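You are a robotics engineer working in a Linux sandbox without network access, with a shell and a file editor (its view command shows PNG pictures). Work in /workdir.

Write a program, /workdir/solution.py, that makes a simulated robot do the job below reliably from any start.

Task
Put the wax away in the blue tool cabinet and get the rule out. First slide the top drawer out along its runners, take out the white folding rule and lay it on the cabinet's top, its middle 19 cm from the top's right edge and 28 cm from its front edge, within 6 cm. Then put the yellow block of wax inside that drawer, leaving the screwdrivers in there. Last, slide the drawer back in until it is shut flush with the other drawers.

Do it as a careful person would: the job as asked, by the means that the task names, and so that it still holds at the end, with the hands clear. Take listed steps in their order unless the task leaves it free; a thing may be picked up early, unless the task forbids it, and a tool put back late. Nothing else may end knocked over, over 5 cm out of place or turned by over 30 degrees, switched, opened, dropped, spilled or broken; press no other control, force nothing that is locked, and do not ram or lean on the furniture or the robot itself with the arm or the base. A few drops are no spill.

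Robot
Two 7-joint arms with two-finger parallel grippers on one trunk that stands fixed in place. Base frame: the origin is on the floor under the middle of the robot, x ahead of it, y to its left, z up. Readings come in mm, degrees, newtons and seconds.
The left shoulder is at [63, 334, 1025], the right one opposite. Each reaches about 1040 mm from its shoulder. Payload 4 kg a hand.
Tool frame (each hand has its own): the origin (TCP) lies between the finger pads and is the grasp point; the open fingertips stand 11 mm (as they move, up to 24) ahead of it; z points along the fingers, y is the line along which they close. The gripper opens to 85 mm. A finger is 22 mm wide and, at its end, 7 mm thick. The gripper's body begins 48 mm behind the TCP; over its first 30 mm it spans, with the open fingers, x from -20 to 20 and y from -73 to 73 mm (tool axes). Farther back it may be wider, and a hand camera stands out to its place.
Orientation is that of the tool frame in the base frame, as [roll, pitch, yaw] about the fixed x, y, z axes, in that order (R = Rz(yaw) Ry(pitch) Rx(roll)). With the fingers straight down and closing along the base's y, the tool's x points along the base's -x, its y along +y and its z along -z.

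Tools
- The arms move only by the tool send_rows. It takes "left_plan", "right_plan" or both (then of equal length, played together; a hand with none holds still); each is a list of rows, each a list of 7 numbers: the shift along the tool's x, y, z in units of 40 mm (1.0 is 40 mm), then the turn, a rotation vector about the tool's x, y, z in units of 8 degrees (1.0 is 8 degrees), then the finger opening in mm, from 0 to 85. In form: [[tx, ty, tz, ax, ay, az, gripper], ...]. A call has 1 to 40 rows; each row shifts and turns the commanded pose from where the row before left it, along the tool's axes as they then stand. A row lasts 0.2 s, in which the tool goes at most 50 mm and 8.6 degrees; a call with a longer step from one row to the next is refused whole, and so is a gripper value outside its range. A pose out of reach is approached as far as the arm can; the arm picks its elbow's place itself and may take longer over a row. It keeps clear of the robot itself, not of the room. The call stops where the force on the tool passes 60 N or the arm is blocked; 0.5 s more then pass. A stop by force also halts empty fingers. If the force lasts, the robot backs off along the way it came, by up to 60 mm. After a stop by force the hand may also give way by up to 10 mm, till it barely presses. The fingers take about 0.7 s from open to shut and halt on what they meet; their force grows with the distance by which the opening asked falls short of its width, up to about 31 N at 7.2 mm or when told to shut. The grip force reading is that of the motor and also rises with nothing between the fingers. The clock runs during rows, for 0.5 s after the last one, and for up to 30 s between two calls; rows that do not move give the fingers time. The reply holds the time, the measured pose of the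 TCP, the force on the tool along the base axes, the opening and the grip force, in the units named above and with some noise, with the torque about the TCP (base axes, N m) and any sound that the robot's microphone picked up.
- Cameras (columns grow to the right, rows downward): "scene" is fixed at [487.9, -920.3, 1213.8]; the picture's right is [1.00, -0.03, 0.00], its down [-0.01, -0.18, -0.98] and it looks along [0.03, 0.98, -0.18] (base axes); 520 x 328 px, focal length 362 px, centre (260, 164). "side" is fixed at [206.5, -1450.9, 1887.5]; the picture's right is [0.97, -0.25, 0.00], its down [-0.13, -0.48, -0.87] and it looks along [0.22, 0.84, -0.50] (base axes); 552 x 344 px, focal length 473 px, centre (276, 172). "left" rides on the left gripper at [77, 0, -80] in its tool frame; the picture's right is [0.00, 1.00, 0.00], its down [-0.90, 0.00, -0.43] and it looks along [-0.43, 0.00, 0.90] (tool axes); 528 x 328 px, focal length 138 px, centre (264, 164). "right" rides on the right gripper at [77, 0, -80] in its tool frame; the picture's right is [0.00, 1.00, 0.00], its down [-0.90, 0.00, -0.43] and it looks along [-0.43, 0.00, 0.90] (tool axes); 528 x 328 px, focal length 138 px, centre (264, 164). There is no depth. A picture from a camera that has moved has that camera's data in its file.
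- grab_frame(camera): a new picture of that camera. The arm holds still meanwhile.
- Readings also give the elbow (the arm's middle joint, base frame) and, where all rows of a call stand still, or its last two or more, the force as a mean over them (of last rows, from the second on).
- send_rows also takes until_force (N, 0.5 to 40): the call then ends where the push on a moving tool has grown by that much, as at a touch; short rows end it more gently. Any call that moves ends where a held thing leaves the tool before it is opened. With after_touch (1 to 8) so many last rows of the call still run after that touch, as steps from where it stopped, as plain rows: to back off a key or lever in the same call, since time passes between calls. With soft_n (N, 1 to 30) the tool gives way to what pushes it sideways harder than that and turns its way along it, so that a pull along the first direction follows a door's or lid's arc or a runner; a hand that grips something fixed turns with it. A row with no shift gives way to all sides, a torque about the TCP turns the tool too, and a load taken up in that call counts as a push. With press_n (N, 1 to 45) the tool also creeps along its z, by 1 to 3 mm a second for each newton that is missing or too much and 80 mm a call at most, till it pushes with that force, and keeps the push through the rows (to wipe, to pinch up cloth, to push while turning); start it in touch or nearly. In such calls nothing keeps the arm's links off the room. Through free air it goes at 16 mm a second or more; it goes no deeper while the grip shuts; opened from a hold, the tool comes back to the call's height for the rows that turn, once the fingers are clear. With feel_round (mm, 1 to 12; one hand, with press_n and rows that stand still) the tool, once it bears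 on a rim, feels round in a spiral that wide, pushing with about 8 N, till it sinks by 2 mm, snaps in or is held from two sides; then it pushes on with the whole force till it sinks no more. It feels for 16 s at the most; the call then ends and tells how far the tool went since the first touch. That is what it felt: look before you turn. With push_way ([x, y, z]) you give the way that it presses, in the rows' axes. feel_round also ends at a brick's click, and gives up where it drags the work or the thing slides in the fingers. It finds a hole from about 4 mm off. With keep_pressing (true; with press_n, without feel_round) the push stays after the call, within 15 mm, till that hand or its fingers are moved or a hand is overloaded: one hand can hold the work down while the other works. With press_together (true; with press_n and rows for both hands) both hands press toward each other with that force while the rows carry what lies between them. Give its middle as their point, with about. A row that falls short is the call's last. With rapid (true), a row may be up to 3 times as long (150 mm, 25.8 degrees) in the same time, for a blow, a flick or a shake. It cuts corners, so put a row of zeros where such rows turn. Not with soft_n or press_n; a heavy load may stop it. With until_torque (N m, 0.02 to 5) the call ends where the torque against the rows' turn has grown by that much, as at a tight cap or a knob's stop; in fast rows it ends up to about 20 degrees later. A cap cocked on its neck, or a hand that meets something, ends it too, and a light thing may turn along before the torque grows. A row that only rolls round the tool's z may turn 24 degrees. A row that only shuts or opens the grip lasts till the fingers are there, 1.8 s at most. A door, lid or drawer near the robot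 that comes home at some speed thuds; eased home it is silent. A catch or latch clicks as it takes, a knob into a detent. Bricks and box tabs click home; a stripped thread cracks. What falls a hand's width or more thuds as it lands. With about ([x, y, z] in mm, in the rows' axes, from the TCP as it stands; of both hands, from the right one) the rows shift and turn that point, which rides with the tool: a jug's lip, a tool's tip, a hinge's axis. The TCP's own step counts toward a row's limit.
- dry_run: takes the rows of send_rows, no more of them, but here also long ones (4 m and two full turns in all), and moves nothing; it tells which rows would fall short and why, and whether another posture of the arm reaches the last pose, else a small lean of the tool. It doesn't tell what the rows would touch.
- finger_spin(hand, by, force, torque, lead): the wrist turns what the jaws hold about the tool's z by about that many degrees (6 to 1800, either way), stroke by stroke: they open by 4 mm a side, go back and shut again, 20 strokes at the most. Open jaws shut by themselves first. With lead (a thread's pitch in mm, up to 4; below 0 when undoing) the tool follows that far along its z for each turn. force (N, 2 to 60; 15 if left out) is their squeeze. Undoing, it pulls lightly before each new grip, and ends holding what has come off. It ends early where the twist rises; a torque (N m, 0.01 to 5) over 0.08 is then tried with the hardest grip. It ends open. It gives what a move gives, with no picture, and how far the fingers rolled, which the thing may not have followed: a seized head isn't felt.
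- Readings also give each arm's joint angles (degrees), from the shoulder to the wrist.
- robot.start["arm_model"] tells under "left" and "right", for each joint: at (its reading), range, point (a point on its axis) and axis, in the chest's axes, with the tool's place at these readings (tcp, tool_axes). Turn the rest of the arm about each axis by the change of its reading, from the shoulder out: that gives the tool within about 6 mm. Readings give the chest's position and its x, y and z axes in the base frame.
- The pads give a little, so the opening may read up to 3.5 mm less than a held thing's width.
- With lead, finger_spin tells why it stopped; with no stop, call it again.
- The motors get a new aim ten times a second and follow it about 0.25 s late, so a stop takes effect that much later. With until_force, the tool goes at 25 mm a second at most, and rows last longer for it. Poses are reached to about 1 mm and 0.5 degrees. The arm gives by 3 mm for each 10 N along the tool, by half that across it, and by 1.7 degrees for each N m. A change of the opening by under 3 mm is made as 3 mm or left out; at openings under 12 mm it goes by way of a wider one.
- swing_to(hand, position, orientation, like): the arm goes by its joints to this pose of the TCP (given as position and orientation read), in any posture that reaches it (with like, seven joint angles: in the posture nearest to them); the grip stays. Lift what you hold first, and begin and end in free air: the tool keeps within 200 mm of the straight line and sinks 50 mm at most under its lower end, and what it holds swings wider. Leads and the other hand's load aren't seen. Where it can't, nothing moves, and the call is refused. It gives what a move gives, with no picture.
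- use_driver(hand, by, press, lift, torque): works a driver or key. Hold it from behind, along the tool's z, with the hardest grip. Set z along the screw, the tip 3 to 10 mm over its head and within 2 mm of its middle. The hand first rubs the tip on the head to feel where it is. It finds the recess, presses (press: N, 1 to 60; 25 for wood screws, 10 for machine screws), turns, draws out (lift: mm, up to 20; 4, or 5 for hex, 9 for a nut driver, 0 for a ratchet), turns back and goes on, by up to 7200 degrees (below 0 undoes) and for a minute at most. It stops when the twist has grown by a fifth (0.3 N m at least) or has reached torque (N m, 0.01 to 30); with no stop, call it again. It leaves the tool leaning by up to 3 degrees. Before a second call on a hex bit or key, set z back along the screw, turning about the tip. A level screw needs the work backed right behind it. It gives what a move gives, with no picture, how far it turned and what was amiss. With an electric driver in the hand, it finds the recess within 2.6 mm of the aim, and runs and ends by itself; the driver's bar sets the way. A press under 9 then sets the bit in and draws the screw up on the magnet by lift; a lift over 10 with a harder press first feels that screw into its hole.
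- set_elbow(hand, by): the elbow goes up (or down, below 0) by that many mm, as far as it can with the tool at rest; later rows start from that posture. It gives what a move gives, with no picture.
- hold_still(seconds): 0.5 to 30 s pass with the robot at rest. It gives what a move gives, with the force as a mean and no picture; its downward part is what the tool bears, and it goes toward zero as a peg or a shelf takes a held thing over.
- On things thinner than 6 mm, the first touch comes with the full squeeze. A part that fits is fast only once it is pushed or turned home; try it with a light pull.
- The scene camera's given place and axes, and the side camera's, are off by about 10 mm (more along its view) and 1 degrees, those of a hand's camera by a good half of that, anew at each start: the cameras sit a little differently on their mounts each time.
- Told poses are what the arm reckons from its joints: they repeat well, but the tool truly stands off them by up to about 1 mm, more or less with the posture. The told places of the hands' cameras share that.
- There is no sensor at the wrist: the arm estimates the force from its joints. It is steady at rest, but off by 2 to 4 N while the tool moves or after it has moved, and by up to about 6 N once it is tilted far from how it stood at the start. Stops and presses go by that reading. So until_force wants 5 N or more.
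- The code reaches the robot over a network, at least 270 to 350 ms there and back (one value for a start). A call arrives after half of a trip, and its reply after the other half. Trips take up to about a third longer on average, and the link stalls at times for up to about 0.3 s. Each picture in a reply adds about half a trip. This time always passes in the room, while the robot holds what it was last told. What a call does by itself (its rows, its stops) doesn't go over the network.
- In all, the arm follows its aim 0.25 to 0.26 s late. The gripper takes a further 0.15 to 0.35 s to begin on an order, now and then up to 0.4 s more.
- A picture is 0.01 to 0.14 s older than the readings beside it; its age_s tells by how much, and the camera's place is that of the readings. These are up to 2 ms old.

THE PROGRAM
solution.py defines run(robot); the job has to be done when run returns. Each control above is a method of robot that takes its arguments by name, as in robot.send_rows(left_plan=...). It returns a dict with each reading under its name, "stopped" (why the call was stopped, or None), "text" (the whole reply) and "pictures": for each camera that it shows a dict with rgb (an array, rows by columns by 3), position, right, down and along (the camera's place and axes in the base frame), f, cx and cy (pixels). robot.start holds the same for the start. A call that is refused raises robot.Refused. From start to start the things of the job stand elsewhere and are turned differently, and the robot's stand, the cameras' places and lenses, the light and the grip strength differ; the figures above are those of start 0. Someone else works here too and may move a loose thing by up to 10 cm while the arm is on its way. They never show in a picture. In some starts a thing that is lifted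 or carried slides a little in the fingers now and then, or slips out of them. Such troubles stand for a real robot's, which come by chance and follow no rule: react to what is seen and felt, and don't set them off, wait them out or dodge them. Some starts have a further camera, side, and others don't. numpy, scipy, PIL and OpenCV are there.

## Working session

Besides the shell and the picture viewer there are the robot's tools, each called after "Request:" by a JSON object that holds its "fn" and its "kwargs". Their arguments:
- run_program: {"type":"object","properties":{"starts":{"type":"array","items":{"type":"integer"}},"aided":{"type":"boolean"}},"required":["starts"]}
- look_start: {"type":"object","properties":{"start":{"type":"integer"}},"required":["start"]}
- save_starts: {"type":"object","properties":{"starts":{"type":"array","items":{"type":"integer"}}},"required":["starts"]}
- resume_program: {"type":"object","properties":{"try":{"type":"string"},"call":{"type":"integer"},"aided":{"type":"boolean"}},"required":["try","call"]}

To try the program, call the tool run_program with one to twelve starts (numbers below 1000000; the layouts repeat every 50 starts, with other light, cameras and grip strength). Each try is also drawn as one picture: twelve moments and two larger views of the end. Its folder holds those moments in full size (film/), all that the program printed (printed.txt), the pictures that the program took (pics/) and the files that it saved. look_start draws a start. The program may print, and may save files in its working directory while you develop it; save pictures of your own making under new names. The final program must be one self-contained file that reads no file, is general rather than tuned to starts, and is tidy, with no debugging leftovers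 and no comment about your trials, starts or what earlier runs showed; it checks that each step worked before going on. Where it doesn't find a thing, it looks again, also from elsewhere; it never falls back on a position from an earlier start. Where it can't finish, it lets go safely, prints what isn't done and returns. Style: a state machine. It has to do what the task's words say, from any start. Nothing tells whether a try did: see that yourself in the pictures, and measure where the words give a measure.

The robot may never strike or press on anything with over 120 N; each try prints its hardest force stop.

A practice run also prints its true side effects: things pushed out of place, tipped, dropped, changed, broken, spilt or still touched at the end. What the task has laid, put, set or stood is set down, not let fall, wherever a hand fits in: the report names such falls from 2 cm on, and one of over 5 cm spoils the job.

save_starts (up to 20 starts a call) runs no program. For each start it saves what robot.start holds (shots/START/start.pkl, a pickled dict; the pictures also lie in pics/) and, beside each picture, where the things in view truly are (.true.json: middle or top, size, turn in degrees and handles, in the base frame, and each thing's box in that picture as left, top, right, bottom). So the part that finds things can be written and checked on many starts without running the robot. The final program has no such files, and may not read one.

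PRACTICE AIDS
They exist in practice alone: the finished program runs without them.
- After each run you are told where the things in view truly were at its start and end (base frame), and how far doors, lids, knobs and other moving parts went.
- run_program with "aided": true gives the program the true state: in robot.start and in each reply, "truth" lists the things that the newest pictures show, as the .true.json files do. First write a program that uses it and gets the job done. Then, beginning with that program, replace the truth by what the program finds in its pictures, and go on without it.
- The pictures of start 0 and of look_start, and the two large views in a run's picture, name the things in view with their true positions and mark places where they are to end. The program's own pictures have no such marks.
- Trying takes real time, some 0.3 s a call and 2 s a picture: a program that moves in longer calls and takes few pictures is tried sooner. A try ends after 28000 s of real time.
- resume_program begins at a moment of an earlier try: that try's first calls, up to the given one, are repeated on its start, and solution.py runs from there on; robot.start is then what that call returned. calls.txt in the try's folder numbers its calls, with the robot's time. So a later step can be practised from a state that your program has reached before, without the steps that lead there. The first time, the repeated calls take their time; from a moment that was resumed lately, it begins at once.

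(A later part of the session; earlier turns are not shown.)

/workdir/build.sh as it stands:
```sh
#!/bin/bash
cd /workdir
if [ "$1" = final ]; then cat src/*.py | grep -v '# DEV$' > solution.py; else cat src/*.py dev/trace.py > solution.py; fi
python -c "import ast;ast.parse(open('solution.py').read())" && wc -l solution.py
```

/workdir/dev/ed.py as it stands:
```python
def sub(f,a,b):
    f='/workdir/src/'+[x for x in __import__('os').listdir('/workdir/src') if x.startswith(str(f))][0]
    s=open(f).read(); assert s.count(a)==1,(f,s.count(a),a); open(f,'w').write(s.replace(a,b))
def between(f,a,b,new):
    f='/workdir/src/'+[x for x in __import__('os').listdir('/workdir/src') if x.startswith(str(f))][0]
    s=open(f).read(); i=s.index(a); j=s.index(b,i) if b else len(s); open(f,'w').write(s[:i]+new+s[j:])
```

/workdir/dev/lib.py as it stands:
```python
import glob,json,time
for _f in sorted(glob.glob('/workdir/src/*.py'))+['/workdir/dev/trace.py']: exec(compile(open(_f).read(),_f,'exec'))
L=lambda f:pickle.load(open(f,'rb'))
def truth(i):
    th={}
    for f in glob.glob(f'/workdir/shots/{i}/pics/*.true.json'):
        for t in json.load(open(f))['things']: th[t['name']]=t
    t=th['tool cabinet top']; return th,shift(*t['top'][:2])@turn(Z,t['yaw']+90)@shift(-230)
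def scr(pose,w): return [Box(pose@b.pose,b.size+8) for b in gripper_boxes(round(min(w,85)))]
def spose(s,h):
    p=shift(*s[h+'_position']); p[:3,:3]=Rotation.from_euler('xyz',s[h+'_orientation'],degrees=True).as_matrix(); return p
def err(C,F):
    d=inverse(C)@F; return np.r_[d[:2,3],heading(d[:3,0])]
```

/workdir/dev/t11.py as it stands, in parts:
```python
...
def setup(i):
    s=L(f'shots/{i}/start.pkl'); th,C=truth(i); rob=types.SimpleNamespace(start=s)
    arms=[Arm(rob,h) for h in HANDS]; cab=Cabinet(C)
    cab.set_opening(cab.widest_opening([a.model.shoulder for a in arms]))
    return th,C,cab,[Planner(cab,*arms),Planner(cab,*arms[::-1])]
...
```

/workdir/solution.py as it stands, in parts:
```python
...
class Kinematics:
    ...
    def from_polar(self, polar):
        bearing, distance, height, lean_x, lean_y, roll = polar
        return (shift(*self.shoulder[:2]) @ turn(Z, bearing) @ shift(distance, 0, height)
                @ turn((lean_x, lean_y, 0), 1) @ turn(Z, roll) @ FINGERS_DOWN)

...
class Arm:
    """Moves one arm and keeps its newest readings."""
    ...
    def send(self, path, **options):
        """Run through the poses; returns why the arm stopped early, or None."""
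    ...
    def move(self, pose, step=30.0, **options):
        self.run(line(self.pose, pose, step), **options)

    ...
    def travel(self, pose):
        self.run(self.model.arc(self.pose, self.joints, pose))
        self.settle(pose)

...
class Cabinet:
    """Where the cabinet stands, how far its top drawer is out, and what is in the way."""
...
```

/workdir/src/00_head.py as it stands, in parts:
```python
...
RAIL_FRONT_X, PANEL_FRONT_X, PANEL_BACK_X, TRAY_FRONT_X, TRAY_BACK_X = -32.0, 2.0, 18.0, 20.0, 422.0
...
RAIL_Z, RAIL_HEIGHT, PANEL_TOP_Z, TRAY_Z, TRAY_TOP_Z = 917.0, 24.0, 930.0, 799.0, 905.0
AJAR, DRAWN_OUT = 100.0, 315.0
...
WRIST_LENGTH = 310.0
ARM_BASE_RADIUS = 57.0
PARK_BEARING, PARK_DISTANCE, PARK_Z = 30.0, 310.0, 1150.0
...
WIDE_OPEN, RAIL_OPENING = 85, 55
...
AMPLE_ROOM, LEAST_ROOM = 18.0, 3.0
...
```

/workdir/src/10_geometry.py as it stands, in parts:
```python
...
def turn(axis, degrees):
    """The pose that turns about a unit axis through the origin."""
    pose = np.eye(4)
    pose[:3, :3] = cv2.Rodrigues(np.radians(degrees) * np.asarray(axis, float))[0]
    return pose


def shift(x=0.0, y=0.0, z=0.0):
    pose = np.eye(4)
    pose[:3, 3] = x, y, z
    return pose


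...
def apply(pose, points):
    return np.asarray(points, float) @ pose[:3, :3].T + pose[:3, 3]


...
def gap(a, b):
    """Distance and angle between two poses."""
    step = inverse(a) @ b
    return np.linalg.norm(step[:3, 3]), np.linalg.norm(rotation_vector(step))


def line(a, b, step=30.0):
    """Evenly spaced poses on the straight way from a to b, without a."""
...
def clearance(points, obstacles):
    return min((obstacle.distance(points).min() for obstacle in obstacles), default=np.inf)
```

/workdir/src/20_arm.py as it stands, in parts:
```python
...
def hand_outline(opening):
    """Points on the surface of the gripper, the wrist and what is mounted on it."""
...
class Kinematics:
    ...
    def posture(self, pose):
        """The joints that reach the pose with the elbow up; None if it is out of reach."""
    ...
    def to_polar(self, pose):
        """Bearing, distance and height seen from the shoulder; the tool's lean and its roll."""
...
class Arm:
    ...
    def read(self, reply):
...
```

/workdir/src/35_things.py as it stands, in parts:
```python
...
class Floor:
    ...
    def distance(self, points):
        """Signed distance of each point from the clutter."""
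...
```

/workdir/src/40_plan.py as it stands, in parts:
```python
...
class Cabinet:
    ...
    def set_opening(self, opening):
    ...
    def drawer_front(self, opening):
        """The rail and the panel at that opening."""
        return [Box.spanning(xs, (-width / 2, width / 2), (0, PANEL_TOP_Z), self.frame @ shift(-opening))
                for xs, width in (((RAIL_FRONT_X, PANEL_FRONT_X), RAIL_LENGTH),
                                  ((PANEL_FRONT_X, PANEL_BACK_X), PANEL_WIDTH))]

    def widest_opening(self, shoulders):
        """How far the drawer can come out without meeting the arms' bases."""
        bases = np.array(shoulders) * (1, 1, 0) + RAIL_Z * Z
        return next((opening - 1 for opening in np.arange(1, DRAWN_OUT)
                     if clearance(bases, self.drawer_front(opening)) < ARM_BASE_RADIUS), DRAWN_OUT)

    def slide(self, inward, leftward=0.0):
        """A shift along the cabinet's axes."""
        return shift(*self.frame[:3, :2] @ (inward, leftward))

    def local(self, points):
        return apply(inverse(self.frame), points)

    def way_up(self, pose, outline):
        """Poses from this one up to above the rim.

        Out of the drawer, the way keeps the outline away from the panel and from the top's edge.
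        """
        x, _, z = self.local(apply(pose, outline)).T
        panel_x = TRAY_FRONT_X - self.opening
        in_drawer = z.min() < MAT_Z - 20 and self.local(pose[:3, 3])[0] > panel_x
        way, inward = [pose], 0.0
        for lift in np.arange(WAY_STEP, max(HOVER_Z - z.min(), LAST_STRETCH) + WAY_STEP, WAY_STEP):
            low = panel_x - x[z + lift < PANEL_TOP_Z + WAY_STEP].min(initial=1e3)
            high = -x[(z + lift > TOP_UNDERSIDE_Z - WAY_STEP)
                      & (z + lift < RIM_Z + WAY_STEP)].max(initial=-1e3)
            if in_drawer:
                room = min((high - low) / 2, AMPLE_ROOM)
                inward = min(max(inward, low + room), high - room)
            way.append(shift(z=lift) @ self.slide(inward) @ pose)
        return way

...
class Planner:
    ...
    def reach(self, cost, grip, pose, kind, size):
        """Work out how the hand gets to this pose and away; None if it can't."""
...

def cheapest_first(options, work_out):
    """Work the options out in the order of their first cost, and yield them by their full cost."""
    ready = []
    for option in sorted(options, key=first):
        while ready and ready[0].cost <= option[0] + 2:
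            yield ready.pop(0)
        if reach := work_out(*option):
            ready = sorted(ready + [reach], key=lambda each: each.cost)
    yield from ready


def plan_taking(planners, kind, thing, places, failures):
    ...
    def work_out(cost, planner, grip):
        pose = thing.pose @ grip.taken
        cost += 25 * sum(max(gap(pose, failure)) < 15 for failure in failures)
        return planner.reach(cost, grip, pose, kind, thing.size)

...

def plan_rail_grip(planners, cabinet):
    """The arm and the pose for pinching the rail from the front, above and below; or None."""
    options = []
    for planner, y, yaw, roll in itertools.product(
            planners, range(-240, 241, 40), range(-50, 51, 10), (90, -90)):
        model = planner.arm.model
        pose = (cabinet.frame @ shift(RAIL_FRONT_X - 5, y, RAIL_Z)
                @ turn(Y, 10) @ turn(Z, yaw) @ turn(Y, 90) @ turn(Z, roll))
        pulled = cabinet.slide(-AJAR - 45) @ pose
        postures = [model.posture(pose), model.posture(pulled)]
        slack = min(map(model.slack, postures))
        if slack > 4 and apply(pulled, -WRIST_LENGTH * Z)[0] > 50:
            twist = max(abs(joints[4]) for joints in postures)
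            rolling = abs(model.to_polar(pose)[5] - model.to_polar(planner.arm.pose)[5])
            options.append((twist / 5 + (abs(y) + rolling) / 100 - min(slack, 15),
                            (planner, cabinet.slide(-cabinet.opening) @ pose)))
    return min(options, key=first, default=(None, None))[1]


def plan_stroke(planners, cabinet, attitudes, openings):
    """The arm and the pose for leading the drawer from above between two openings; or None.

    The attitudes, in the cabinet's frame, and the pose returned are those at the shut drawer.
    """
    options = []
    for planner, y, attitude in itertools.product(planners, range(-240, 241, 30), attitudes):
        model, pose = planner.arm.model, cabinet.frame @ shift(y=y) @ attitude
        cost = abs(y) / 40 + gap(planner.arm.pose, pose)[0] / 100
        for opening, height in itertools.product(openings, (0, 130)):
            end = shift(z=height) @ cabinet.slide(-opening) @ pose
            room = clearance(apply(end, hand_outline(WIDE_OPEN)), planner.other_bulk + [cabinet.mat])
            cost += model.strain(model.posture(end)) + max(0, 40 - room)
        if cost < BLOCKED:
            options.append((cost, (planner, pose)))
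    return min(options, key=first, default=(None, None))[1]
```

```bash
cd /workdir && for s in 4 104; do echo == $s; grep -n -A22 'STATE CRACK' runs/012_start$s/printed.txt | cut -c1-170 | head -40; done; ls shots | head -50
```

```text
== 4
19:STATE CRACK_DRAWER
20-    49.9 r park<use 327,-484,1151 o 180,0,60 F 0,-1,0 w 85.1 q -14,-1,16,88,0,93,89
21-    56.0 l travel<flip_wrist 182,-202,1120 o -128,-5,-163 F 4,-3,-1 w 85.1 q 60,3,-18,113,6,11,78
22-    59.0 l swing<flip_wrist 186,-226,1100 o -110,-6,-165 F 2,-3,-1 w 85.1 q 76,9,-1,128,0,-27,83
23-    60.8 l travel<crack_drawer 214,-340,1038 o -98,-5,-165 F 2,-2,-3 w 85.1 q 78,36,0,119,-3,-56,86
24-    63.2 l move<crack_drawer 212,-339,917 o -98,-5,-165 F 4,-2,-1 w 55.1 q 79,54,0,119,-3,-74,85
25-    66.7 l ease<crack_drawer 255,-383,917 o -99,-5,-165 F 2,-2,-3 w 55.1 q 75,55,2,109,2,-65,83
26-    68.6 l grip<crack_drawer 255,-382,920 o -98,-5,-165 F 2,-1,-1 w 27.4 q 75,55,2,109,2,-65,83
27-    71.3 l move<pull_to 186,-313,919 o -98,-4,-165 F 6,-7,0 w 27.4 q 82,53,0,124,-6,-80,86
28-    73.6 l grip<clear_hand 186,-313,920 o -98,-5,-165 F 4,-3,-2 w 57.7 q 82,53,0,124,-6,-79,86
29-    81.5 l ease<clear_hand 160,-287,1048 o -99,-5,-165 F 2,-3,-5 w 57.7 q 84,30,-2,129,-12,-62,90
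30-    83.0 l travel<flip_wrist 151,-233,1100 o -111,-9,-168 F 2,-4,-2 w 57.7 q 73,10,-8,128,-1,-27,82
31-    86.0 l swing<flip_wrist 147,-208,1120 o -127,-8,-165 F 1,-4,-3 w 57.7 q 77,2,-4,114,-1,10,81
32-STATE DRAW_OUT
33-    92.9 l park<use 327,485,1152 o -180,0,-60 F 1,-1,1 w 57.7 q 25,-4,52,89,3,93,87
34-    96.5 l swing<park 328,485,1150 o -180,0,-60 F 0,-1,2 w 57.7 q -19,-1,11,88,0,92,90
35-    100.2 r go<draw_out 378,-164,1061 o -180,0,45 F -1,-2,-1 w 85.1 q 18,7,-10,96,1,76,16
36-  OPENING 99.0 98.21537363330123
37-    103.0 r draw_out 377,-165,970 o -180,0,45 F -2,0,-1 w 85.1 q 19,12,-10,108,2,60,15
38-    105.8 r ease<draw_out 376,-164,921 o 180,0,44 F 0,0,0 w 85.1 q 20,16,-10,113,4,51,13
39-    108.5 r grip<draw_out 376,-163,921 o 180,0,45 F -3,-1,3 w 50.0 q 20,16,-10,113,4,51,13
40-    110.4 r move<pull_to 337,-124,921 o 180,0,45 F 0,-6,4 w 50.0 q 27,15,-12,115,4,50,3
41-    113.4 r grip<clear_hand 336,-124,921 o -180,0,44 F 1,-2,1 w 80.7 q 27,15,-12,115,4,50,3
== 104
19:STATE CRACK_DRAWER
20-    51.0 r park<use 328,-484,1150 o 180,0,60 F -1,0,2 w 85.2 q -22,-1,8,88,0,92,90
21-    57.0 l travel<flip_wrist 182,-202,1120 o -127,-6,-163 F 1,-2,0 w 85.2 q 52,3,-26,113,7,11,76
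22-    58.1 l move<settle 180,-202,1119 o -127,-5,-163 F 0,-3,-1 w 85.2 q 52,3,-26,113,7,11,77
23-    61.2 l swing<flip_wrist 186,-226,1099 o -110,-6,-165 F 0,-3,0 w 85.2 q 74,10,-4,128,-2,-28,85
24-    62.9 l travel<crack_drawer 210,-340,1038 o -99,-5,-165 F 3,-2,1 w 85.2 q 79,36,1,119,-4,-56,86
25-    64.0 l move<settle 211,-339,1037 o -99,-5,-165 F 2,-2,1 w 85.2 q 79,36,1,119,-4,-56,86
26-    66.5 l move<crack_drawer 212,-339,917 o -99,-5,-165 F 1,-2,0 w 55.2 q 79,54,1,119,-3,-74,84
27-    69.8 l ease<crack_drawer 254,-383,917 o -99,-5,-165 F 0,-3,0 w 55.2 q 76,55,2,109,1,-65,83
28-    71.7 l grip<crack_drawer 254,-383,918 o -98,-4,-165 F 0,-3,3 w 26.8 q 76,55,3,109,1,-66,83
29-    74.4 l move<pull_to 184,-313,918 o -96,-3,-165 F 5,-8,0 w 26.4 q 83,55,1,124,-6,-83,86
30-    76.5 l grip<clear_hand 184,-313,918 o -96,-3,-165 F 2,-4,-1 w 56.4 q 83,55,1,124,-7,-83,86
31-    84.4 l ease<clear_hand 162,-288,1049 o -97,-4,-165 F 1,-3,0 w 56.4 q 84,32,-1,130,-11,-64,90
32-    86.0 l travel<flip_wrist 152,-231,1100 o -110,-8,-168 F 1,-2,1 w 56.4 q 74,10,-7,129,-2,-29,83
33-    89.1 l swing<flip_wrist 149,-208,1120 o -127,-7,-165 F 2,-2,0 w 56.4 q 78,2,-3,114,-2,10,83
34-STATE DRAW_OUT
35-    96.6 l go<draw_out 375,-163,1059 o -180,0,45 F 1,-1,0 w 85.2 q 71,42,38,46,-24,97,-90
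36-  OPENING 97.0 98.35837633186497
37-    99.2 l draw_out 376,-165,969 o -180,0,45 F 0,-1,0 w 85.2 q 73,44,36,60,-24,82,-87
38-    102.1 l ease<draw_out 375,-165,920 o 180,0,45 F 2,-2,0 w 85.2 q 74,46,35,66,-25,74,-86
39-    104.7 l grip<draw_out 375,-165,921 o 180,0,45 F 2,-2,4 w 50.0 q 74,46,35,67,-25,74,-86
40-    106.6 l move<pull_to 336,-126,921 o 180,0,45 F 2,-3,-2 w 50.0 q 79,39,36,81,-23,68,-86
41-    108.4 l grip<clear_hand 336,-125,921 o 180,0,45 F 1,-1,-2 w 80.4 q 79,39,36,80,-23,68,-86
0
1
10
11
12
13
14
15
16
17
18
19
2
20
21
22
23
24
25
26
27
28
29
3
4
5
6
7
8
9
```

```bash
cd /workdir && ls runs/012_start4 runs/012_start4/film; cat dev/t12.py; cat dev/ed.py
```

```text
runs/012_start4:
calls.txt
film
film.png
pics
printed.txt
shot_01_left.pkl
shot_02_left.pkl
shot_03_left.pkl
shot_04_right.pkl
shot_05_right.pkl
shot_06_right.pkl
shot_07_right.pkl
shot_08_right.pkl
shot_09_right.pkl
shot_10_right.pkl
shot_11_right.pkl
shot_12_right.pkl
shot_13_right.pkl
shot_14_right.pkl
shot_15_right.pkl
shot_16_right.pkl
shot_17_right.pkl
shot_18_right.pkl
shot_19_right.pkl
shot_20_right.pkl
shot_21_right.pkl
solution.py

runs/012_start4/film:
00_0s.png
01_22s.png
02_36s.png
03_63s.png
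04_93s.png
05_106s.png
06_137s.png
07_170s.png
08_220s.png
09_271s.png
10_304s.png
11_353s.png
__name__='x'; exec(open('dev/t11.py').read())
th,C,cab,pl=setup(4); print(cab.opening)
w=th['beeswax block']; cab.things[WAX]=Thing(shift(*w['centre'])@turn(Z,w['yaw']),np.array(WAX.sizes[0]),cab.mat,1)
def room(r,size):
    if r is None: return
    return round(clearance(apply(r.way[0],hand_outline(r.grip.opening)),cab.parts),1),[round(clearance(apply(p,r.grip.outline(size)),cab.parts)) for p in r.way[::2]],[round(cab.local(p[:3,3])[0]) for p in r.way[::2]]
for a in sys.argv[1:]:
    if a=='w': k=WAX
    else:
        u,v,y=map(float,a.split(',')); k=RULE
        cab.things[RULE]=Thing(C@shift(u-cab.opening,v,816)@turn(Z,y),np.array(RULE.sizes[0]),cab.tray,1)
    r,p,txt=plan(cab,pl,k); print(a,txt,room(r,cab.things[k].size),room(p,cab.things[k].size),flush=True)
def sub(f,a,b):
    f='/workdir/src/'+[x for x in __import__('os').listdir('/workdir/src') if x.startswith(str(f))][0]
    s=open(f).read(); assert s.count(a)==1,(f,s.count(a),a); open(f,'w').write(s.replace(a,b))
def between(f,a,b,new):
    f='/workdir/src/'+[x for x in __import__('os').listdir('/workdir/src') if x.startswith(str(f))][0]
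    s=open(f).read(); i=s.index(a); j=s.index(b,i) if b else len(s); open(f,'w').write(s[:i]+new+s[j:])
```

View /workdir/runs/012_start4/film.png

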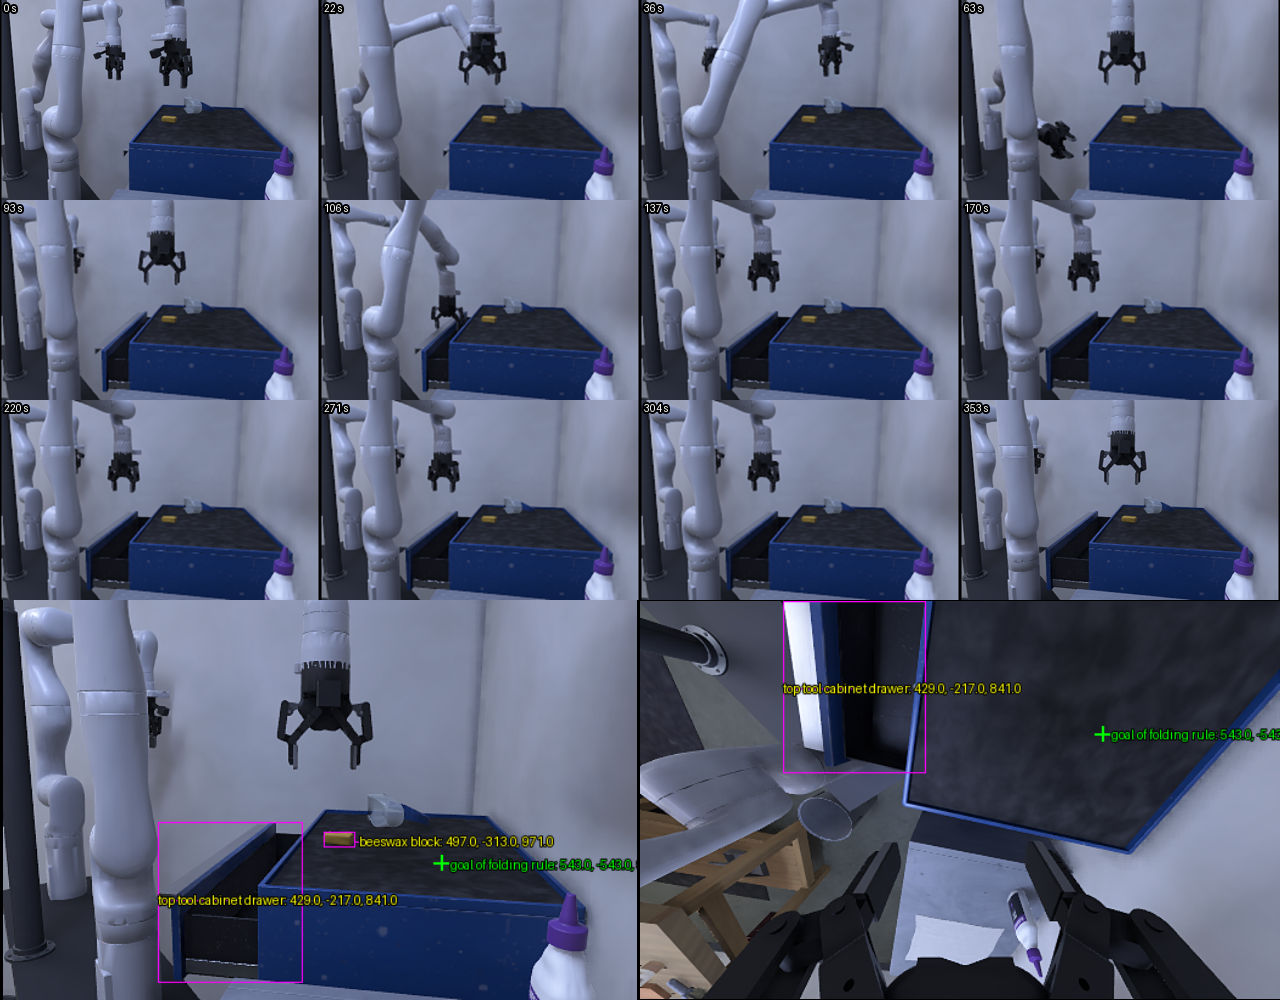

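```bash
cd /workdir && cat dev/t11.py; python - <<'E'
import json,glob
for s in range(30):
    th={}
    for f in glob.glob(f'/workdir/shots/{s}/**/*.true.json',recursive=True):
        d=json.load(open(f))
        for t in (d if isinstance(d,list) else d.get('things',[])): th[t['name']]=t
    t=th.get('tool cabinet top'); w=th.get('beeswax block'); r=th.get('folding rule')
    print(s,t and (t['top'],t['yaw']),w and (w['centre'],w['yaw']),r and r['centre'],[n for n in th if n not in('tool cabinet top','beeswax block')][:12] if s<2 else '')
E
```

```text
exec(open('dev/lib.py').read())
import types
trace=lambda *a:None
def setup(i):
    s=L(f'shots/{i}/start.pkl'); th,C=truth(i); rob=types.SimpleNamespace(start=s)
    arms=[Arm(rob,h) for h in HANDS]; cab=Cabinet(C)
    cab.set_opening(cab.widest_opening([a.model.shoulder for a in arms]))
    return th,C,cab,[Planner(cab,*arms),Planner(cab,*arms[::-1])]
def plan(cab,pl,kind):
    t0=time.time(); thing=cab.things[kind]; places=cab.places(kind,thing.size)
    r=plan_taking(pl,kind,thing,places,[]); p=None
    if r: p=r.planner.plan_placing(r.way[-1],r.planner.arm.model.posture(r.way[-1]),r.grip,kind,thing.size,places)[0]
    return r,p,f"{desc(r)} -> {desc(p)} {time.time()-t0:.1f}s"
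if __name__=='__main__':
  rng=np.random.default_rng(int(sys.argv[1]))
  for i in map(int,sys.argv[2:]):
    th,C,cab,pl=setup(i)
    w=th['beeswax block']; cab.things[WAX]=Thing(shift(*w['centre'])@turn(Z,w['yaw']),np.array(WAX.sizes[0]),cab.mat,1)
    while 1:
        u,v,y=rng.uniform(105,150),rng.uniform(-220,-20),rng.uniform(0,180)
        t=Thing(C@shift(u-cab.opening,v,816)@turn(Z,y),np.array(RULE.sizes[0]),cab.tray,1)
        if cab.tray.area.distance(t.corners()).max()<0: break
    cab.things[RULE]=t
    r,p,txt=plan(cab,pl,RULE)
    if p: cab.things[RULE]=Thing(p.way[0]@inverse(p.grip.held),t.size,cab.mat,1)
    else: del cab.things[RULE]
    print(i,cab.opening,f'({u:.0f},{v:.0f},{y:.0f})',txt,'|',plan(cab,pl,WAX)[2],flush=True)
0 ([718.0, 100.0, 960.0], -90.0) ([561.0, 125.0, 971.0], 82.0) None ['top tool cabinet drawer', 'safety goggles']
1 ([718.0, 100.0, 960.0], -90.0) ([524.0, 28.0, 971.0], -63.0) None ['top tool cabinet drawer', 'safety goggles']
2 ([718.0, 150.0, 960.0], -90.0) ([718.0, 168.0, 971.0], -82.0) None 
3 ([718.0, 200.0, 960.0], -90.0) ([581.0, 24.0, 971.0], -76.0) None 
4 ([614.0, -402.0, 960.0], -135.0) ([497.0, -313.0, 971.0], 124.0) None 
5 ([718.0, 200.0, 960.0], -90.0) ([555.0, 153.0, 971.0], -134.0) None 
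6 ([718.0, 100.0, 960.0], -90.0) ([596.0, -116.0, 971.0], -129.0) None 
7 ([768.0, 100.0, 960.0], -90.0) ([601.0, -100.0, 971.0], 28.0) None 
8 ([718.0, 200.0, 960.0], -90.0) ([588.0, -31.0, 971.0], 42.0) None 
9 ([718.0, 150.0, 960.0], -90.0) ([610.0, 93.0, 971.0], -2.0) None 
10 ([718.0, 100.0, 960.0], -90.0) ([541.0, 39.0, 971.0], -63.0) None 
11 ([718.0, 200.0, 960.0], -90.0) ([609.0, 125.0, 971.0], -86.0) None 
12 ([768.0, 150.0, 960.0], -90.0) ([726.0, 186.0, 971.0], 3.0) None 
13 ([718.0, 100.0, 960.0], -90.0) ([564.0, -191.0, 971.0], -110.0) None 
14 ([718.0, 150.0, 960.0], -90.0) ([627.0, 166.0, 971.0], 15.0) None 
15 ([718.0, 150.0, 960.0], -90.0) ([585.0, 188.0, 971.0], 70.0) None 
16 ([768.0, 100.0, 960.0], -90.0) ([660.0, 49.0, 971.0], 77.0) None 
17 ([718.0, 100.0, 960.0], -90.0) ([560.0, 176.0, 971.0], -7.0) None 
18 ([718.0, 150.0, 960.0], -90.0) ([716.0, 230.0, 971.0], 173.0) None 
19 ([768.0, 150.0, 960.0], -90.0) ([624.0, 22.0, 971.0], -135.0) None 
20 ([718.0, 100.0, 960.0], -90.0) ([529.0, 87.0, 971.0], -94.0) None 
21 ([818.0, 150.0, 960.0], -90.0) ([704.0, -121.0, 971.0], -153.0) None 
22 ([818.0, 150.0, 960.0], -90.0) ([647.0, -7.0, 971.0], 177.0) None 
23 ([818.0, 50.0, 960.0], -90.0) ([664.0, -44.0, 971.0], -64.0) None 
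24 ([718.0, 150.0, 960.0], -90.0) ([625.0, 192.0, 971.0], 174.0) None 
25 ([718.0, 200.0, 960.0], -90.0) ([550.0, 35.0, 971.0], -13.0) None 
26 ([718.0, 150.0, 960.0], -90.0) ([804.0, 185.0, 971.0], -48.0) None 
27 ([685.0, -402.0, 960.0], -135.0) ([753.0, -443.0, 971.0], 30.0) None 
28 ([768.0, 100.0, 960.0], -90.0) ([589.0, 224.0, 971.0], -170.0) None 
29 ([718.0, 100.0, 960.0], -90.0) ([536.0, -8.0, 971.0], -160.0) None 
```

```bash
cd /workdir && python - <<'E'
exec(open('dev/ed.py').read())
sub('00','ARM_BASE_RADIUS = 57.0','ARM_RADIUS, ARM_FOOT_RADIUS = 50.0, 56.5')
between(40,'''        bases = np.array(shoulders)''','''    def slide(''','''        bases = np.array(shoulders) * (1, 1, 0) + RAIL_Z * Z
        for opening in np.arange(DRAWN_OUT):
            rail, panel = self.drawer_front(opening + 1)
            if rail.distance(bases).min() < ARM_RADIUS or panel.distance(bases).min() < ARM_FOOT_RADIUS:
                return opening
        return DRAWN_OUT

''')
sub(40,'panel_x = TRAY_FRONT_X - self.opening','panel_x = PANEL_BACK_X - self.opening')
between(40,'def plan_rail_grip','def plan_stroke','''def plan_rail_grip(planners, cabinet, failures):
    """The arm and the pose for pinching the rail from the front, above and below; or None."""
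    options, outline = [], hand_outline(RAIL_OPENING)
    for planner, y, yaw, roll in itertools.product(
            planners, range(-240, 241, 40), range(-50, 51, 10), (90, -90)):
        model = planner.arm.model
        pose = (cabinet.frame @ shift(RAIL_FRONT_X - 5 - cabinet.opening, y, RAIL_Z)
                @ turn(Y, 10) @ turn(Z, yaw) @ turn(Y, 90) @ turn(Z, roll))
        pulled = cabinet.slide(cabinet.opening - AJAR - 45) @ pose
        postures = [model.posture(pose), model.posture(pulled)]
        slack = min(map(model.slack, postures))
        if slack > 4 and apply(pulled, -WRIST_LENGTH * Z)[0] > 50:
            twist = max(abs(joints[4]) for joints in postures)
            rolling = abs(model.to_polar(pose)[5] - model.to_polar(planner.arm.pose)[5])
            room = min(clearance(apply(pose, outline[outline[:, 2] < -60]), cabinet.parts),
                       *(clearance(apply(each, outline), planner.other_bulk) for each in line(pose, pulled)))
            cost = twist / 5 + (abs(y) + rolling) / 100 - min(slack, 15) + max(0, AMPLE_ROOM - room)
            print("   ", planner.arm.hand, y, yaw, roll, round(slack), round(twist), round(room), round(cost, 1))  # TMP
            options.append((cost + distrust(pose, failures), (planner, pose)))
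    return min(options, key=first, default=(None, None))[1]


''')
sub(40,'''def cheapest_first(''','''def distrust(pose, failures):
    """A cost for each failure at a pose like this one."""
    return 25 * sum(max(gap(pose, failure)) < 15 for failure in failures)


def cheapest_first(''')
sub(40,'''        cost += 25 * sum(max(gap(pose, failure)) < 15 for failure in failures)
        return planner.reach(cost, grip''','''        return planner.reach(cost + distrust(pose, failures), grip''')
E
cat dev/lib.py; ./build.sh; cat > dev/t13.py <<'E'
__name__='x'; exec(open('dev/t11.py').read())
for i in map(int,sys.argv[1:]):
    th,C,cab,pl=setup(i); print('LAYOUT',i,cab.opening); cab.set_opening(0); t0=time.time()
    p,pose=plan_rail_grip(pl,cab,[]); print('BEST',p.arm.hand,cab.local(pose[:3,3]).round(),(C[:3,:3].T@pose[:3,2]).round(2),(C[:3,:3].T@pose[:3,0]).round(2),time.time()-t0)
E
for i in 4 27 0; do python dev/t13.py $i > /tmp/o; grep -v '^  ' /tmp/o; grep '^  ' /tmp/o | sort -k8 -g | head -12; done
```

```text
import glob,json,time
for _f in sorted(glob.glob('/workdir/src/*.py'))+['/workdir/dev/trace.py']: exec(compile(open(_f).read(),_f,'exec'))
L=lambda f:pickle.load(open(f,'rb'))
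def truth(i):
    th={}
    for f in glob.glob(f'/workdir/shots/{i}/pics/*.true.json'):
        for t in json.load(open(f))['things']: th[t['name']]=t
    t=th['tool cabinet top']; return th,shift(*t['top'][:2])@turn(Z,t['yaw']+90)@shift(-230)
def scr(pose,w): return [Box(pose@b.pose,b.size+8) for b in gripper_boxes(round(min(w,85)))]
def spose(s,h):
    p=shift(*s[h+'_position']); p[:3,:3]=Rotation.from_euler('xyz',s[h+'_orientation'],degrees=True).as_matrix(); return p
def err(C,F):
    d=inverse(C)@F; return np.r_[d[:2,3],heading(d[:3,0])]
1490 solution.py
LAYOUT 4 164.0
BEST left [ -37. -200.  917.] [ 0.8 -0.5 -0.1] [-0.5 -0.9  0.1] 1.1234946250915527
    left -200 -30 -90 10 7 30 -5.8
    right -120 -40 -90 15 41 27 -5.3
    right -160 -40 -90 20 41 27 -5.2
    right -200 -40 -90 20 40 27 -5.0
    left -240 -30 90 14 11 16 -4.7
    right -80 -30 -90 16 47 43 -4.7
    right -120 -30 -90 20 46 43 -4.5
    right -160 -30 -90 20 45 43 -4.4
    left -200 -30 90 10 7 22 -4.0
    right -40 -20 -90 17 54 56 -3.8
    right -80 -20 -90 21 52 56 -3.7
    right -120 -20 -90 20 51 56 -3.6
LAYOUT 27 315.0
BEST left [ -37. -240.  917.] [ 0.8 -0.5 -0.1] [-0.5 -0.9  0.1] 1.3416309356689453
    left -240 -30 -90 16 11 40 -9.9
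    left -200 -20 -90 13 12 56 -8.5
    left -240 -20 -90 18 18 20 -8.4
    left -240 -30 90 16 11 22 -8.1
    left -200 -30 -90 13 16 43 -7.3
    left -200 -20 90 13 12 43 -6.7
    left -160 -20 -90 10 6 56 -6.6
    left -240 -20 90 18 18 43 -6.6
    left -240 -40 -90 18 30 27 -6.3
    left -200 -10 -90 17 32 44 -6.1
    left -200 -40 -90 16 34 27 -5.8
    left -200 -30 90 13 16 22 -5.5
LAYOUT 0 315.0
BEST right [-37. 120. 917.] [ 0.8  0.6 -0.1] [-0.6  0.8  0.1] 0.7062759399414062
    right 120 40 90 21 48 27 -3.5
    right 160 40 90 28 49 27 -2.9
    right 80 40 90 14 47 27 -2.9
    right 200 40 90 36 50 23 -2.1
    right 120 50 90 15 30 11 0.1
    right 160 50 90 22 31 11 0.8
    right 200 50 90 30 33 11 1.6
    left 0 40 90 25 69 27 1.8
    left -40 40 90 21 67 27 1.9
    left -80 40 90 17 66 25 2.2
    right 240 50 90 37 35 11 2.3
    left 40 40 90 28 71 27 2.5
```

```bash
cd /workdir && sed -i '/# TMP$/d' src/40_plan.py && python - <<'E'
__name__='x'; exec(open('dev/t11.py').read())
th,C,cab,pl=setup(4)
b=np.array([p.arm.model.shoulder for p in pl])*(1,1,0)+RAIL_Z*Z
print(b,cab.local(b))
for s in (150,155,157,160,162.8,166):
    print(s,[x.distance(b).min().round(1) for x in cab.drawer_front(s)])
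print(th['top tool cabinet drawer'])
E
grep -h "FRAME" runs/012*/printed.txt runs/011_start4/printed.txt; ls runs | tr '\n' ' '; cut -c1-220 runs/007_start4/printed.txt | tail -30
```

```text
[[  59.8  329.8  917. ]
 [  60.  -330.2  917. ]] [[-679.3  125.6  917. ]
 [-212.5 -341.   917. ]]
150 [np.float64(60.3), np.float64(70.0)]
155 [np.float64(57.9), np.float64(65.4)]
157 [np.float64(57.1), np.float64(63.6)]
160 [np.float64(55.9), np.float64(60.8)]
162.8 [np.float64(54.9), np.float64(58.4)]
166 [np.float64(54.0), np.float64(55.5)]
{'name': 'top tool cabinet drawer', 'centre': [537.0, -324.0, 841.0], 'handles': [[429.0, -216.0, 912.0]], 'moves': 'slides', 'axis': [-0.71, 0.71, 0.0], 'now': 0.0, 'shut_open': [0.0, 375.0], 'box': [0, 49, 274, 239]}
  FRAME [ 612.2 -400.6] -44.96 true ([614.0, -402.0, 960.0], -45.0)
  FRAME [ 613.4 -402.6] -45.19 true ([614.0, -402.0, 960.0], -45.0)
  FRAME [ 612.4 -402.9] -44.84 true ([614.0, -402.0, 960.0], -45.0)
  FRAME [ 613.3 -402.4] -45.19 true ([614.0, -402.0, 960.0], -45.0)
003_start0 004_start0 005_start0 005_start4 006_start1 006_start2 006_start21 006_start22 006_start23 006_start27 006_start3 006_start5 006_start6 006_start7 006_start8 006_start9 007_start4 008_start0 009_start0 010_start0 010_start1 010_start2 010_start3 011_start13 011_start21 011_start22 011_start27 011_start4 011_start5 011_start6 011_start7 012_start104 012_start4 012_start54   18.1 l travel [181.8, -201.8, 1120.8] [-127, -5, -163] F [2, -4, -1] w 85.1 q [71, 2, -6, 114, 1, 11, 83]
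  21.2 l swing<<module><_run_code [187.1, -226.3, 1100.2] [-110, -6, -165] F [2, -4, -3] w 85.1 q [76, 10, -1, 128, 0, -28, 83]
  23.0 l travel [213.0, -340.8, 1035.1] [-99, -5, -164] F [4, -1, -2] w 85.1 q [79, 36, 0, 119, -4, -56, 86]
  24.7 l move [213.1, -339.6, 916.9] [-98, -5, -164] F [2, -2, -1] w 55.1 q [79, 54, 1, 119, -3, -74, 85]
  27.7 l move [256.4, -383.0, 915.8] [-99, -5, -164] F [2, -2, -1] w 55.1 q [76, 55, 2, 108, 1, -65, 83]
  29.6 l grip<<module> [255.9, -383.0, 919.8] [-98, -4, -164] F [2, -1, 0] w 27.4 q [76, 55, 2, 109, 1, -66, 83]
  32.5 l move [190.7, -317.5, 919.4] [-98, -4, -164] F [6, -8, -2] w 27.4 q [82, 54, 0, 124, -6, -79, 86]
  34.9 l grip<<module> [190.6, -317.4, 919.4] [-98, -4, -165] F [2, -4, -2] w 54.8 q [82, 53, 0, 124, -6, -79, 86]
  36.5 l move [157.3, -283.7, 919.0] [-99, -5, -165] F [3, -4, -1] w 54.8 q [85, 53, -1, 130, -10, -84, 86]
  38.4 l move [171.7, -297.8, 1038.4] [-99, -5, -165] F [2, -3, -3] w 54.8 q [83, 32, -1, 127, -9, -61, 89]
  40.1 l travel [187.3, -225.9, 1100.1] [-110, -6, -165] F [2, -2, -3] w 54.8 q [75, 10, -2, 129, 0, -28, 84]
  43.2 l swing<<module><_run_code [181.2, -201.4, 1120.0] [-127, -5, -163] F [2, -4, -3] w 54.8 q [75, 2, -2, 114, 1, 10, 82]
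smax 145.0
[(np.float64(20.203939114034846), 60, -90), (np.float64(20.12894853600936), 40, -90), (np.float64(20.058148852024612), 80, -90)]
  46.1 l travel [422.0, -124.6, 1089.6] [180, 0, -135] F [-2, -2, 0] w 85.1 q [54, 40, 9, 40, -6, 100, 86]
  48.7 l move [421.2, -124.9, 955.2] [180, 0, -135] F [-1, 0, 0] w 85.1 q [56, 41, 9, 63, -6, 77, 88]
  51.2 l move [421.0, -125.7, 919.7] [-180, 0, -135] F [0, 0, 2] w 85.1 q [56, 43, 10, 67, -7, 71, 88]
  53.6 l grip<<module> [421.7, -126.0, 920.4] [-179, 0, -135] F [0, -2, 1] w 53.3 q [56, 42, 10, 68, -7, 70, 88]
  55.4 l move [386.2, -90.6, 920.2] [-179, 0, -135] F [3, -4, 0] w 53.3 q [58, 36, 9, 81, -6, 63, 88]
  57.0 l <module><_run_code [378.7, -82.8, 920.0] [-179, 0, -135] F [4, -6, 0] w 53.6 q [58, 34, 9, 83, -6, 62, 87]
  59.0 l <module><_run_code [372.5, -76.8, 919.9] [-179, 0, -135] F [7, -10, 1] w 53.3 q [58, 33, 9, 85, -6, 61, 87]
  60.5 l <module><_run_code [372.6, -76.8, 919.8] [-179, 0, -135] F [2, -5, 1] w 53.6 q [58, 33, 9, 86, -6, 61, 87] stopped in row 3 (left hand): the force on the tool changed by as much as was asked; the commanded pose 
REACHED 162.8
  64.0 l grip<<module> [372.6, -76.3, 920.0] [-180, 0, -135] F [0, -2, 1] w 85.1 q [58, 34, 9, 84, -6, 62, 87]
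  65.7 l move [372.5, -76.2, 1040.8] [-180, 0, -135] F [0, 0, 0] w 85.1 q [57, 28, 8, 70, -4, 82, 86]
  67.4 l travel [399.9, -188.2, 1039.4] [180, 0, -135] F [1, 2, 1] w 85.1 q [59, 47, 9, 36, -6, 97, 81]
  71.6 l travel [315.6, -188.7, 1100.6] [180, 0, -45] F [0, -1, 0] w 85.1 q [72, 40, 25, 40, -16, 102, -11]
ITEM folding rule [127.4 -23.3 816. ] -89 [235.0, 17.0, 34.0]
ITEM stubby screwdriver [ 82.9 189.5 815. ] -65 [95.0, 36.0, 33.0]
                                                                                                                                                                                                                            
```

```bash
cd /workdir && cat dev/m.py; python - <<'E'
from PIL import Image
im=Image.open('/workdir/runs/012_start4/film/11_353s.png'); print(im.size)
w,h=im.size
im.crop((0,int(h*.45),int(w*.5),h)).resize((int(w*.5)*4,int(h*.55)*4),Image.LANCZOS).point(lambda v:255*(v/255)**.7).save('/workdir/view/z.png')
E
sed -n 25,45p runs/012_start104/calls.txt | cut -c1-150
```

```text
import sys,cv2,numpy as np,pickle,glob
# montage: m.py cols scale gamma files...
cols,sc,gm=int(sys.argv[1]),float(sys.argv[2]),float(sys.argv[3]); ims=[]
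for f in sys.argv[4:]:
    im=list(pickle.load(open(f,'rb'))['pictures'].values())[0]['rgb'][...,::-1] if f.endswith('pkl') else cv2.imread(f)
    im=cv2.resize(((im/255.)**gm*255).astype('u1'),(int(528*sc),int(328*sc)),interpolation=cv2.INTER_CUBIC if sc>=1 else cv2.INTER_AREA)
    cv2.putText(im,f.replace('runs/','').replace('shot_','')[:-4],(3,im.shape[0]-5),0,.42,(0,255,255),1); ims.append(im)
while len(ims)%cols: ims.append(ims[0]*0)
cv2.imwrite('view/z.png',np.vstack([np.hstack(ims[k:k+cols]) for k in range(0,len(ims),cols)]))
(640, 400)
25 69.8 s send_rows
26 71.7 s send_rows
27 74.4 s send_rows
28 76.5 s send_rows
29 84.4 s send_rows
30 86.0 s send_rows
31 89.1 s swing_to
32 96.6 s send_rows
33 97.1 s grab_frame
34 99.2 s send_rows
35 102.1 s send_rows
36 104.7 s send_rows
37 106.6 s send_rows
38 108.4 s send_rows
39 113.5 s send_rows
40 117.5 s send_rows
41 117.9 s grab_frame
42 133.2 s grab_frame
43 148.6 s grab_frame
44 164.1 s grab_frame
45 179.6 s grab_frame
```

View /workdir/view/z.png

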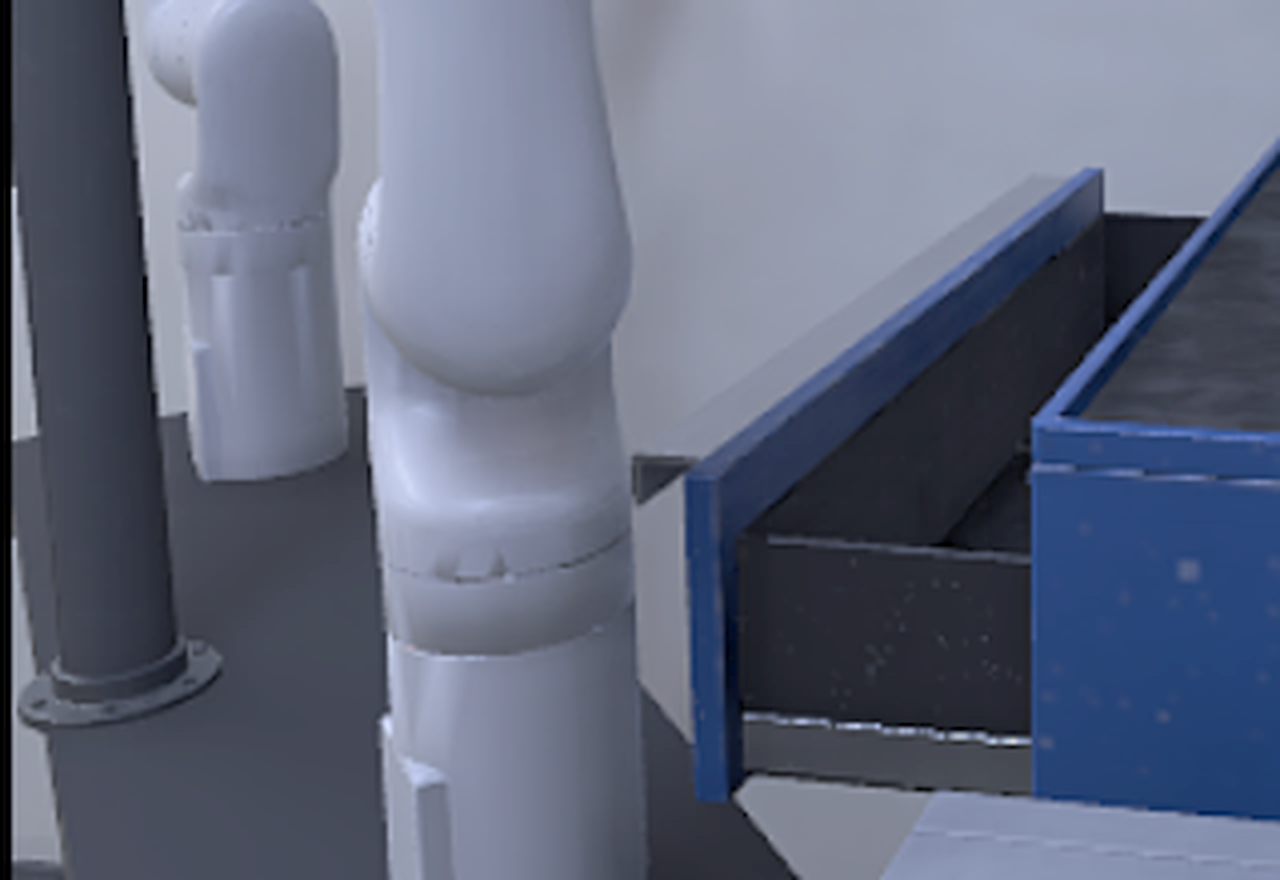

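```bash
cd /workdir && ./build.sh && cat >> solution.py <<'E'

def run(robot):
    l, r = Arm(robot, 'left'), Arm(robot, 'right')
    l.opening = 0
    C = shift(614, -402) @ turn(Z, -45) @ shift(-230); cab = Cabinet(C)
    for b in (-30, -60, 0, -85):
        r.travel(r.model.from_polar([b, 310, 1200, 0, 0, 90]))
        st = l.send(line(l.pose, cab.slide(-40) @ l.pose, 1.5), until_force=13)
        print('RESULT', b, r.joints[0], -7 - cab.local(l.pose[:3, 3])[0], st)
        l.move(cab.slide(12) @ l.pose, 5)
    print(' ' * 3000)
E
```

```text
1489 solution.py
```

Request:
{"fn": "resume_program", "kwargs": {"try": "012_start104", "call": 37, "aided": true}}

```text
start 104: the program ran to its end; ended at 138 s after 14 calls; force stops 0; side effects: cabinet drawer5 is still touched; picture: runs/013_start104/film.png
truly, at the start (base frame, mm): top tool cabinet drawer middle [537.0, -324.0, 841.0], slid to 0.0 (shut 0.0, open 375.0); tool cabinet top top [614.0, -402.0, 960.0], turned -135.0 degrees; beeswax block middle [497.0, -313.0, 971.0], turned 124.0 degrees; safety goggles middle [761.0, -228.0, 997.0], turned -120.0 degrees
truly, at the end (base frame, mm): top tool cabinet drawer middle [429.0, -217.0, 841.0], slid to 152.5 (shut 0.0, open 375.0); folding rule middle [418.0, -238.0, 816.0], turned -134.0 degrees; tool cabinet top top [614.0, -402.0, 960.0], turned -135.0 degrees; beeswax block middle [497.0, -313.0, 971.0], turned 124.0 degrees; stubby screwdriver middle [536.0, -57.0, 815.0], turned -110.0 degrees; second tool cabinet drawer middle [537.0, -324.0, 694.0], slid to 0.0 (shut 0.0, open 375.0); glue bottle middle [267.0, -904.0, 987.0], turned -135.0 degrees; safety goggles middle [761.0, -228.0, 997.0], turned -120.0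 degrees
truly, parts that move: top tool cabinet drawer slides from 0 (shut) to 375 (open) mm: 0 at the start, 0 to 162.7 on the way, 152.5 at the end; second tool cabinet drawer slides from 0 (shut) to 375 (open) mm: 0 at the start, 0 to 0 on the way, 0 at the end; third tool cabinet drawer slides from 0 (shut) to 375 (open) mm: 0 at the start, 0 to 0 on the way, 0 at the end
```

```bash
cd /workdir && cut -c1-200 runs/013_start104/printed.txt | grep -v '^ *$'
```

```text
    106.6 l __init__<<module> 336,-126,921 o 180,0,45 F 2,-3,-2 w 50.0 q 79,39,36,81,-23,68,-86
    106.6 r __init__<<module> 329,-484,1150 o -180,0,60 F -1,-2,0 w 85.2 q -22,-1,8,88,0,93,90
    107.8 r travel<<module> 328,-485,1200 o 180,0,60 F -2,-1,0 w 85.2 q -22,0,8,78,0,102,90
    111.1 l <module><_run_code 329,-119,921 o 180,0,45 F 2,-1,-3 w 50.0 q 80,38,36,83,-23,66,-86 stopped in row 12 (left hand): the force on the tool changed by as much as was asked; the commanded pos
RESULT -30 -22.3 165.13162646078956 stopped in row 12 (left hand): the force on the tool changed by as much as was asked; the commanded pose now lies on the row's line, as far along as the tool got
    112.6 l move<<module> 336,-126,921 o 180,0,45 F -3,3,-1 w 50.0 q 79,39,35,80,-23,68,-86
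    114.5 r travel<<module> 213,-599,1200 o -180,0,30 F -1,-1,0 w 85.2 q -37,0,23,79,0,102,90
    115.6 r move<settle 216,-599,1200 o -180,0,30 F -2,-1,0 w 85.2 q -37,0,23,78,0,102,90
    119.1 l <module><_run_code 329,-119,921 o 180,0,45 F 0,-2,2 w 50.0 q 80,38,36,83,-23,66,-86 stopped in row 13 (left hand): the force on the tool changed by as much as was asked; the commanded pose
RESULT -60 -36.9 165.13162646078956 stopped in row 13 (left hand): the force on the tool changed by as much as was asked; the commanded pose now lies on the row's line, as far along as the tool got
    120.6 l move<<module> 336,-126,921 o 180,0,45 F -3,3,-1 w 50.0 q 79,39,35,80,-23,68,-86
    123.5 r travel<<module> 369,-329,1201 o 180,0,90 F -1,-2,0 w 85.2 q -6,0,-6,78,0,102,90
    127.0 l <module><_run_code 329,-119,921 o 180,0,45 F 4,-6,-1 w 50.0 q 79,37,35,83,-23,66,-86 stopped in row 13 (left hand): the force on the tool changed by as much as was asked; the commanded pos
RESULT 0 -6.3 165.2023371389082 stopped in row 13 (left hand): the force on the tool changed by as much as was asked; the commanded pose now lies on the row's line, as far along as the tool got
    128.5 l move<<module> 336,-126,921 o 180,0,45 F -2,1,1 w 50.0 q 78,39,35,80,-23,68,-86
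    132.0 r travel<<module> 86,-639,1199 o -180,0,5 F 0,-2,0 w 85.2 q -48,-1,37,79,0,102,90
    133.1 r move<settle 88,-639,1200 o -180,0,5 F -1,-2,0 w 85.2 q -48,-1,37,79,0,102,90
    136.6 l <module><_run_code 328,-119,921 o 179,0,45 F 1,-1,0 w 50.0 q 79,37,35,83,-22,66,-86 stopped in row 13 (left hand): the force on the tool changed by as much as was asked; the commanded pose
RESULT -85 -47.9 165.4144691732642 stopped in row 13 (left hand): the force on the tool changed by as much as was asked; the commanded pose now lies on the row's line, as far along as the tool got
    138.0 l move<<module> 335,-126,921 o 180,0,45 F -3,2,-1 w 50.0 q 78,39,35,80,-23,68,-86
```

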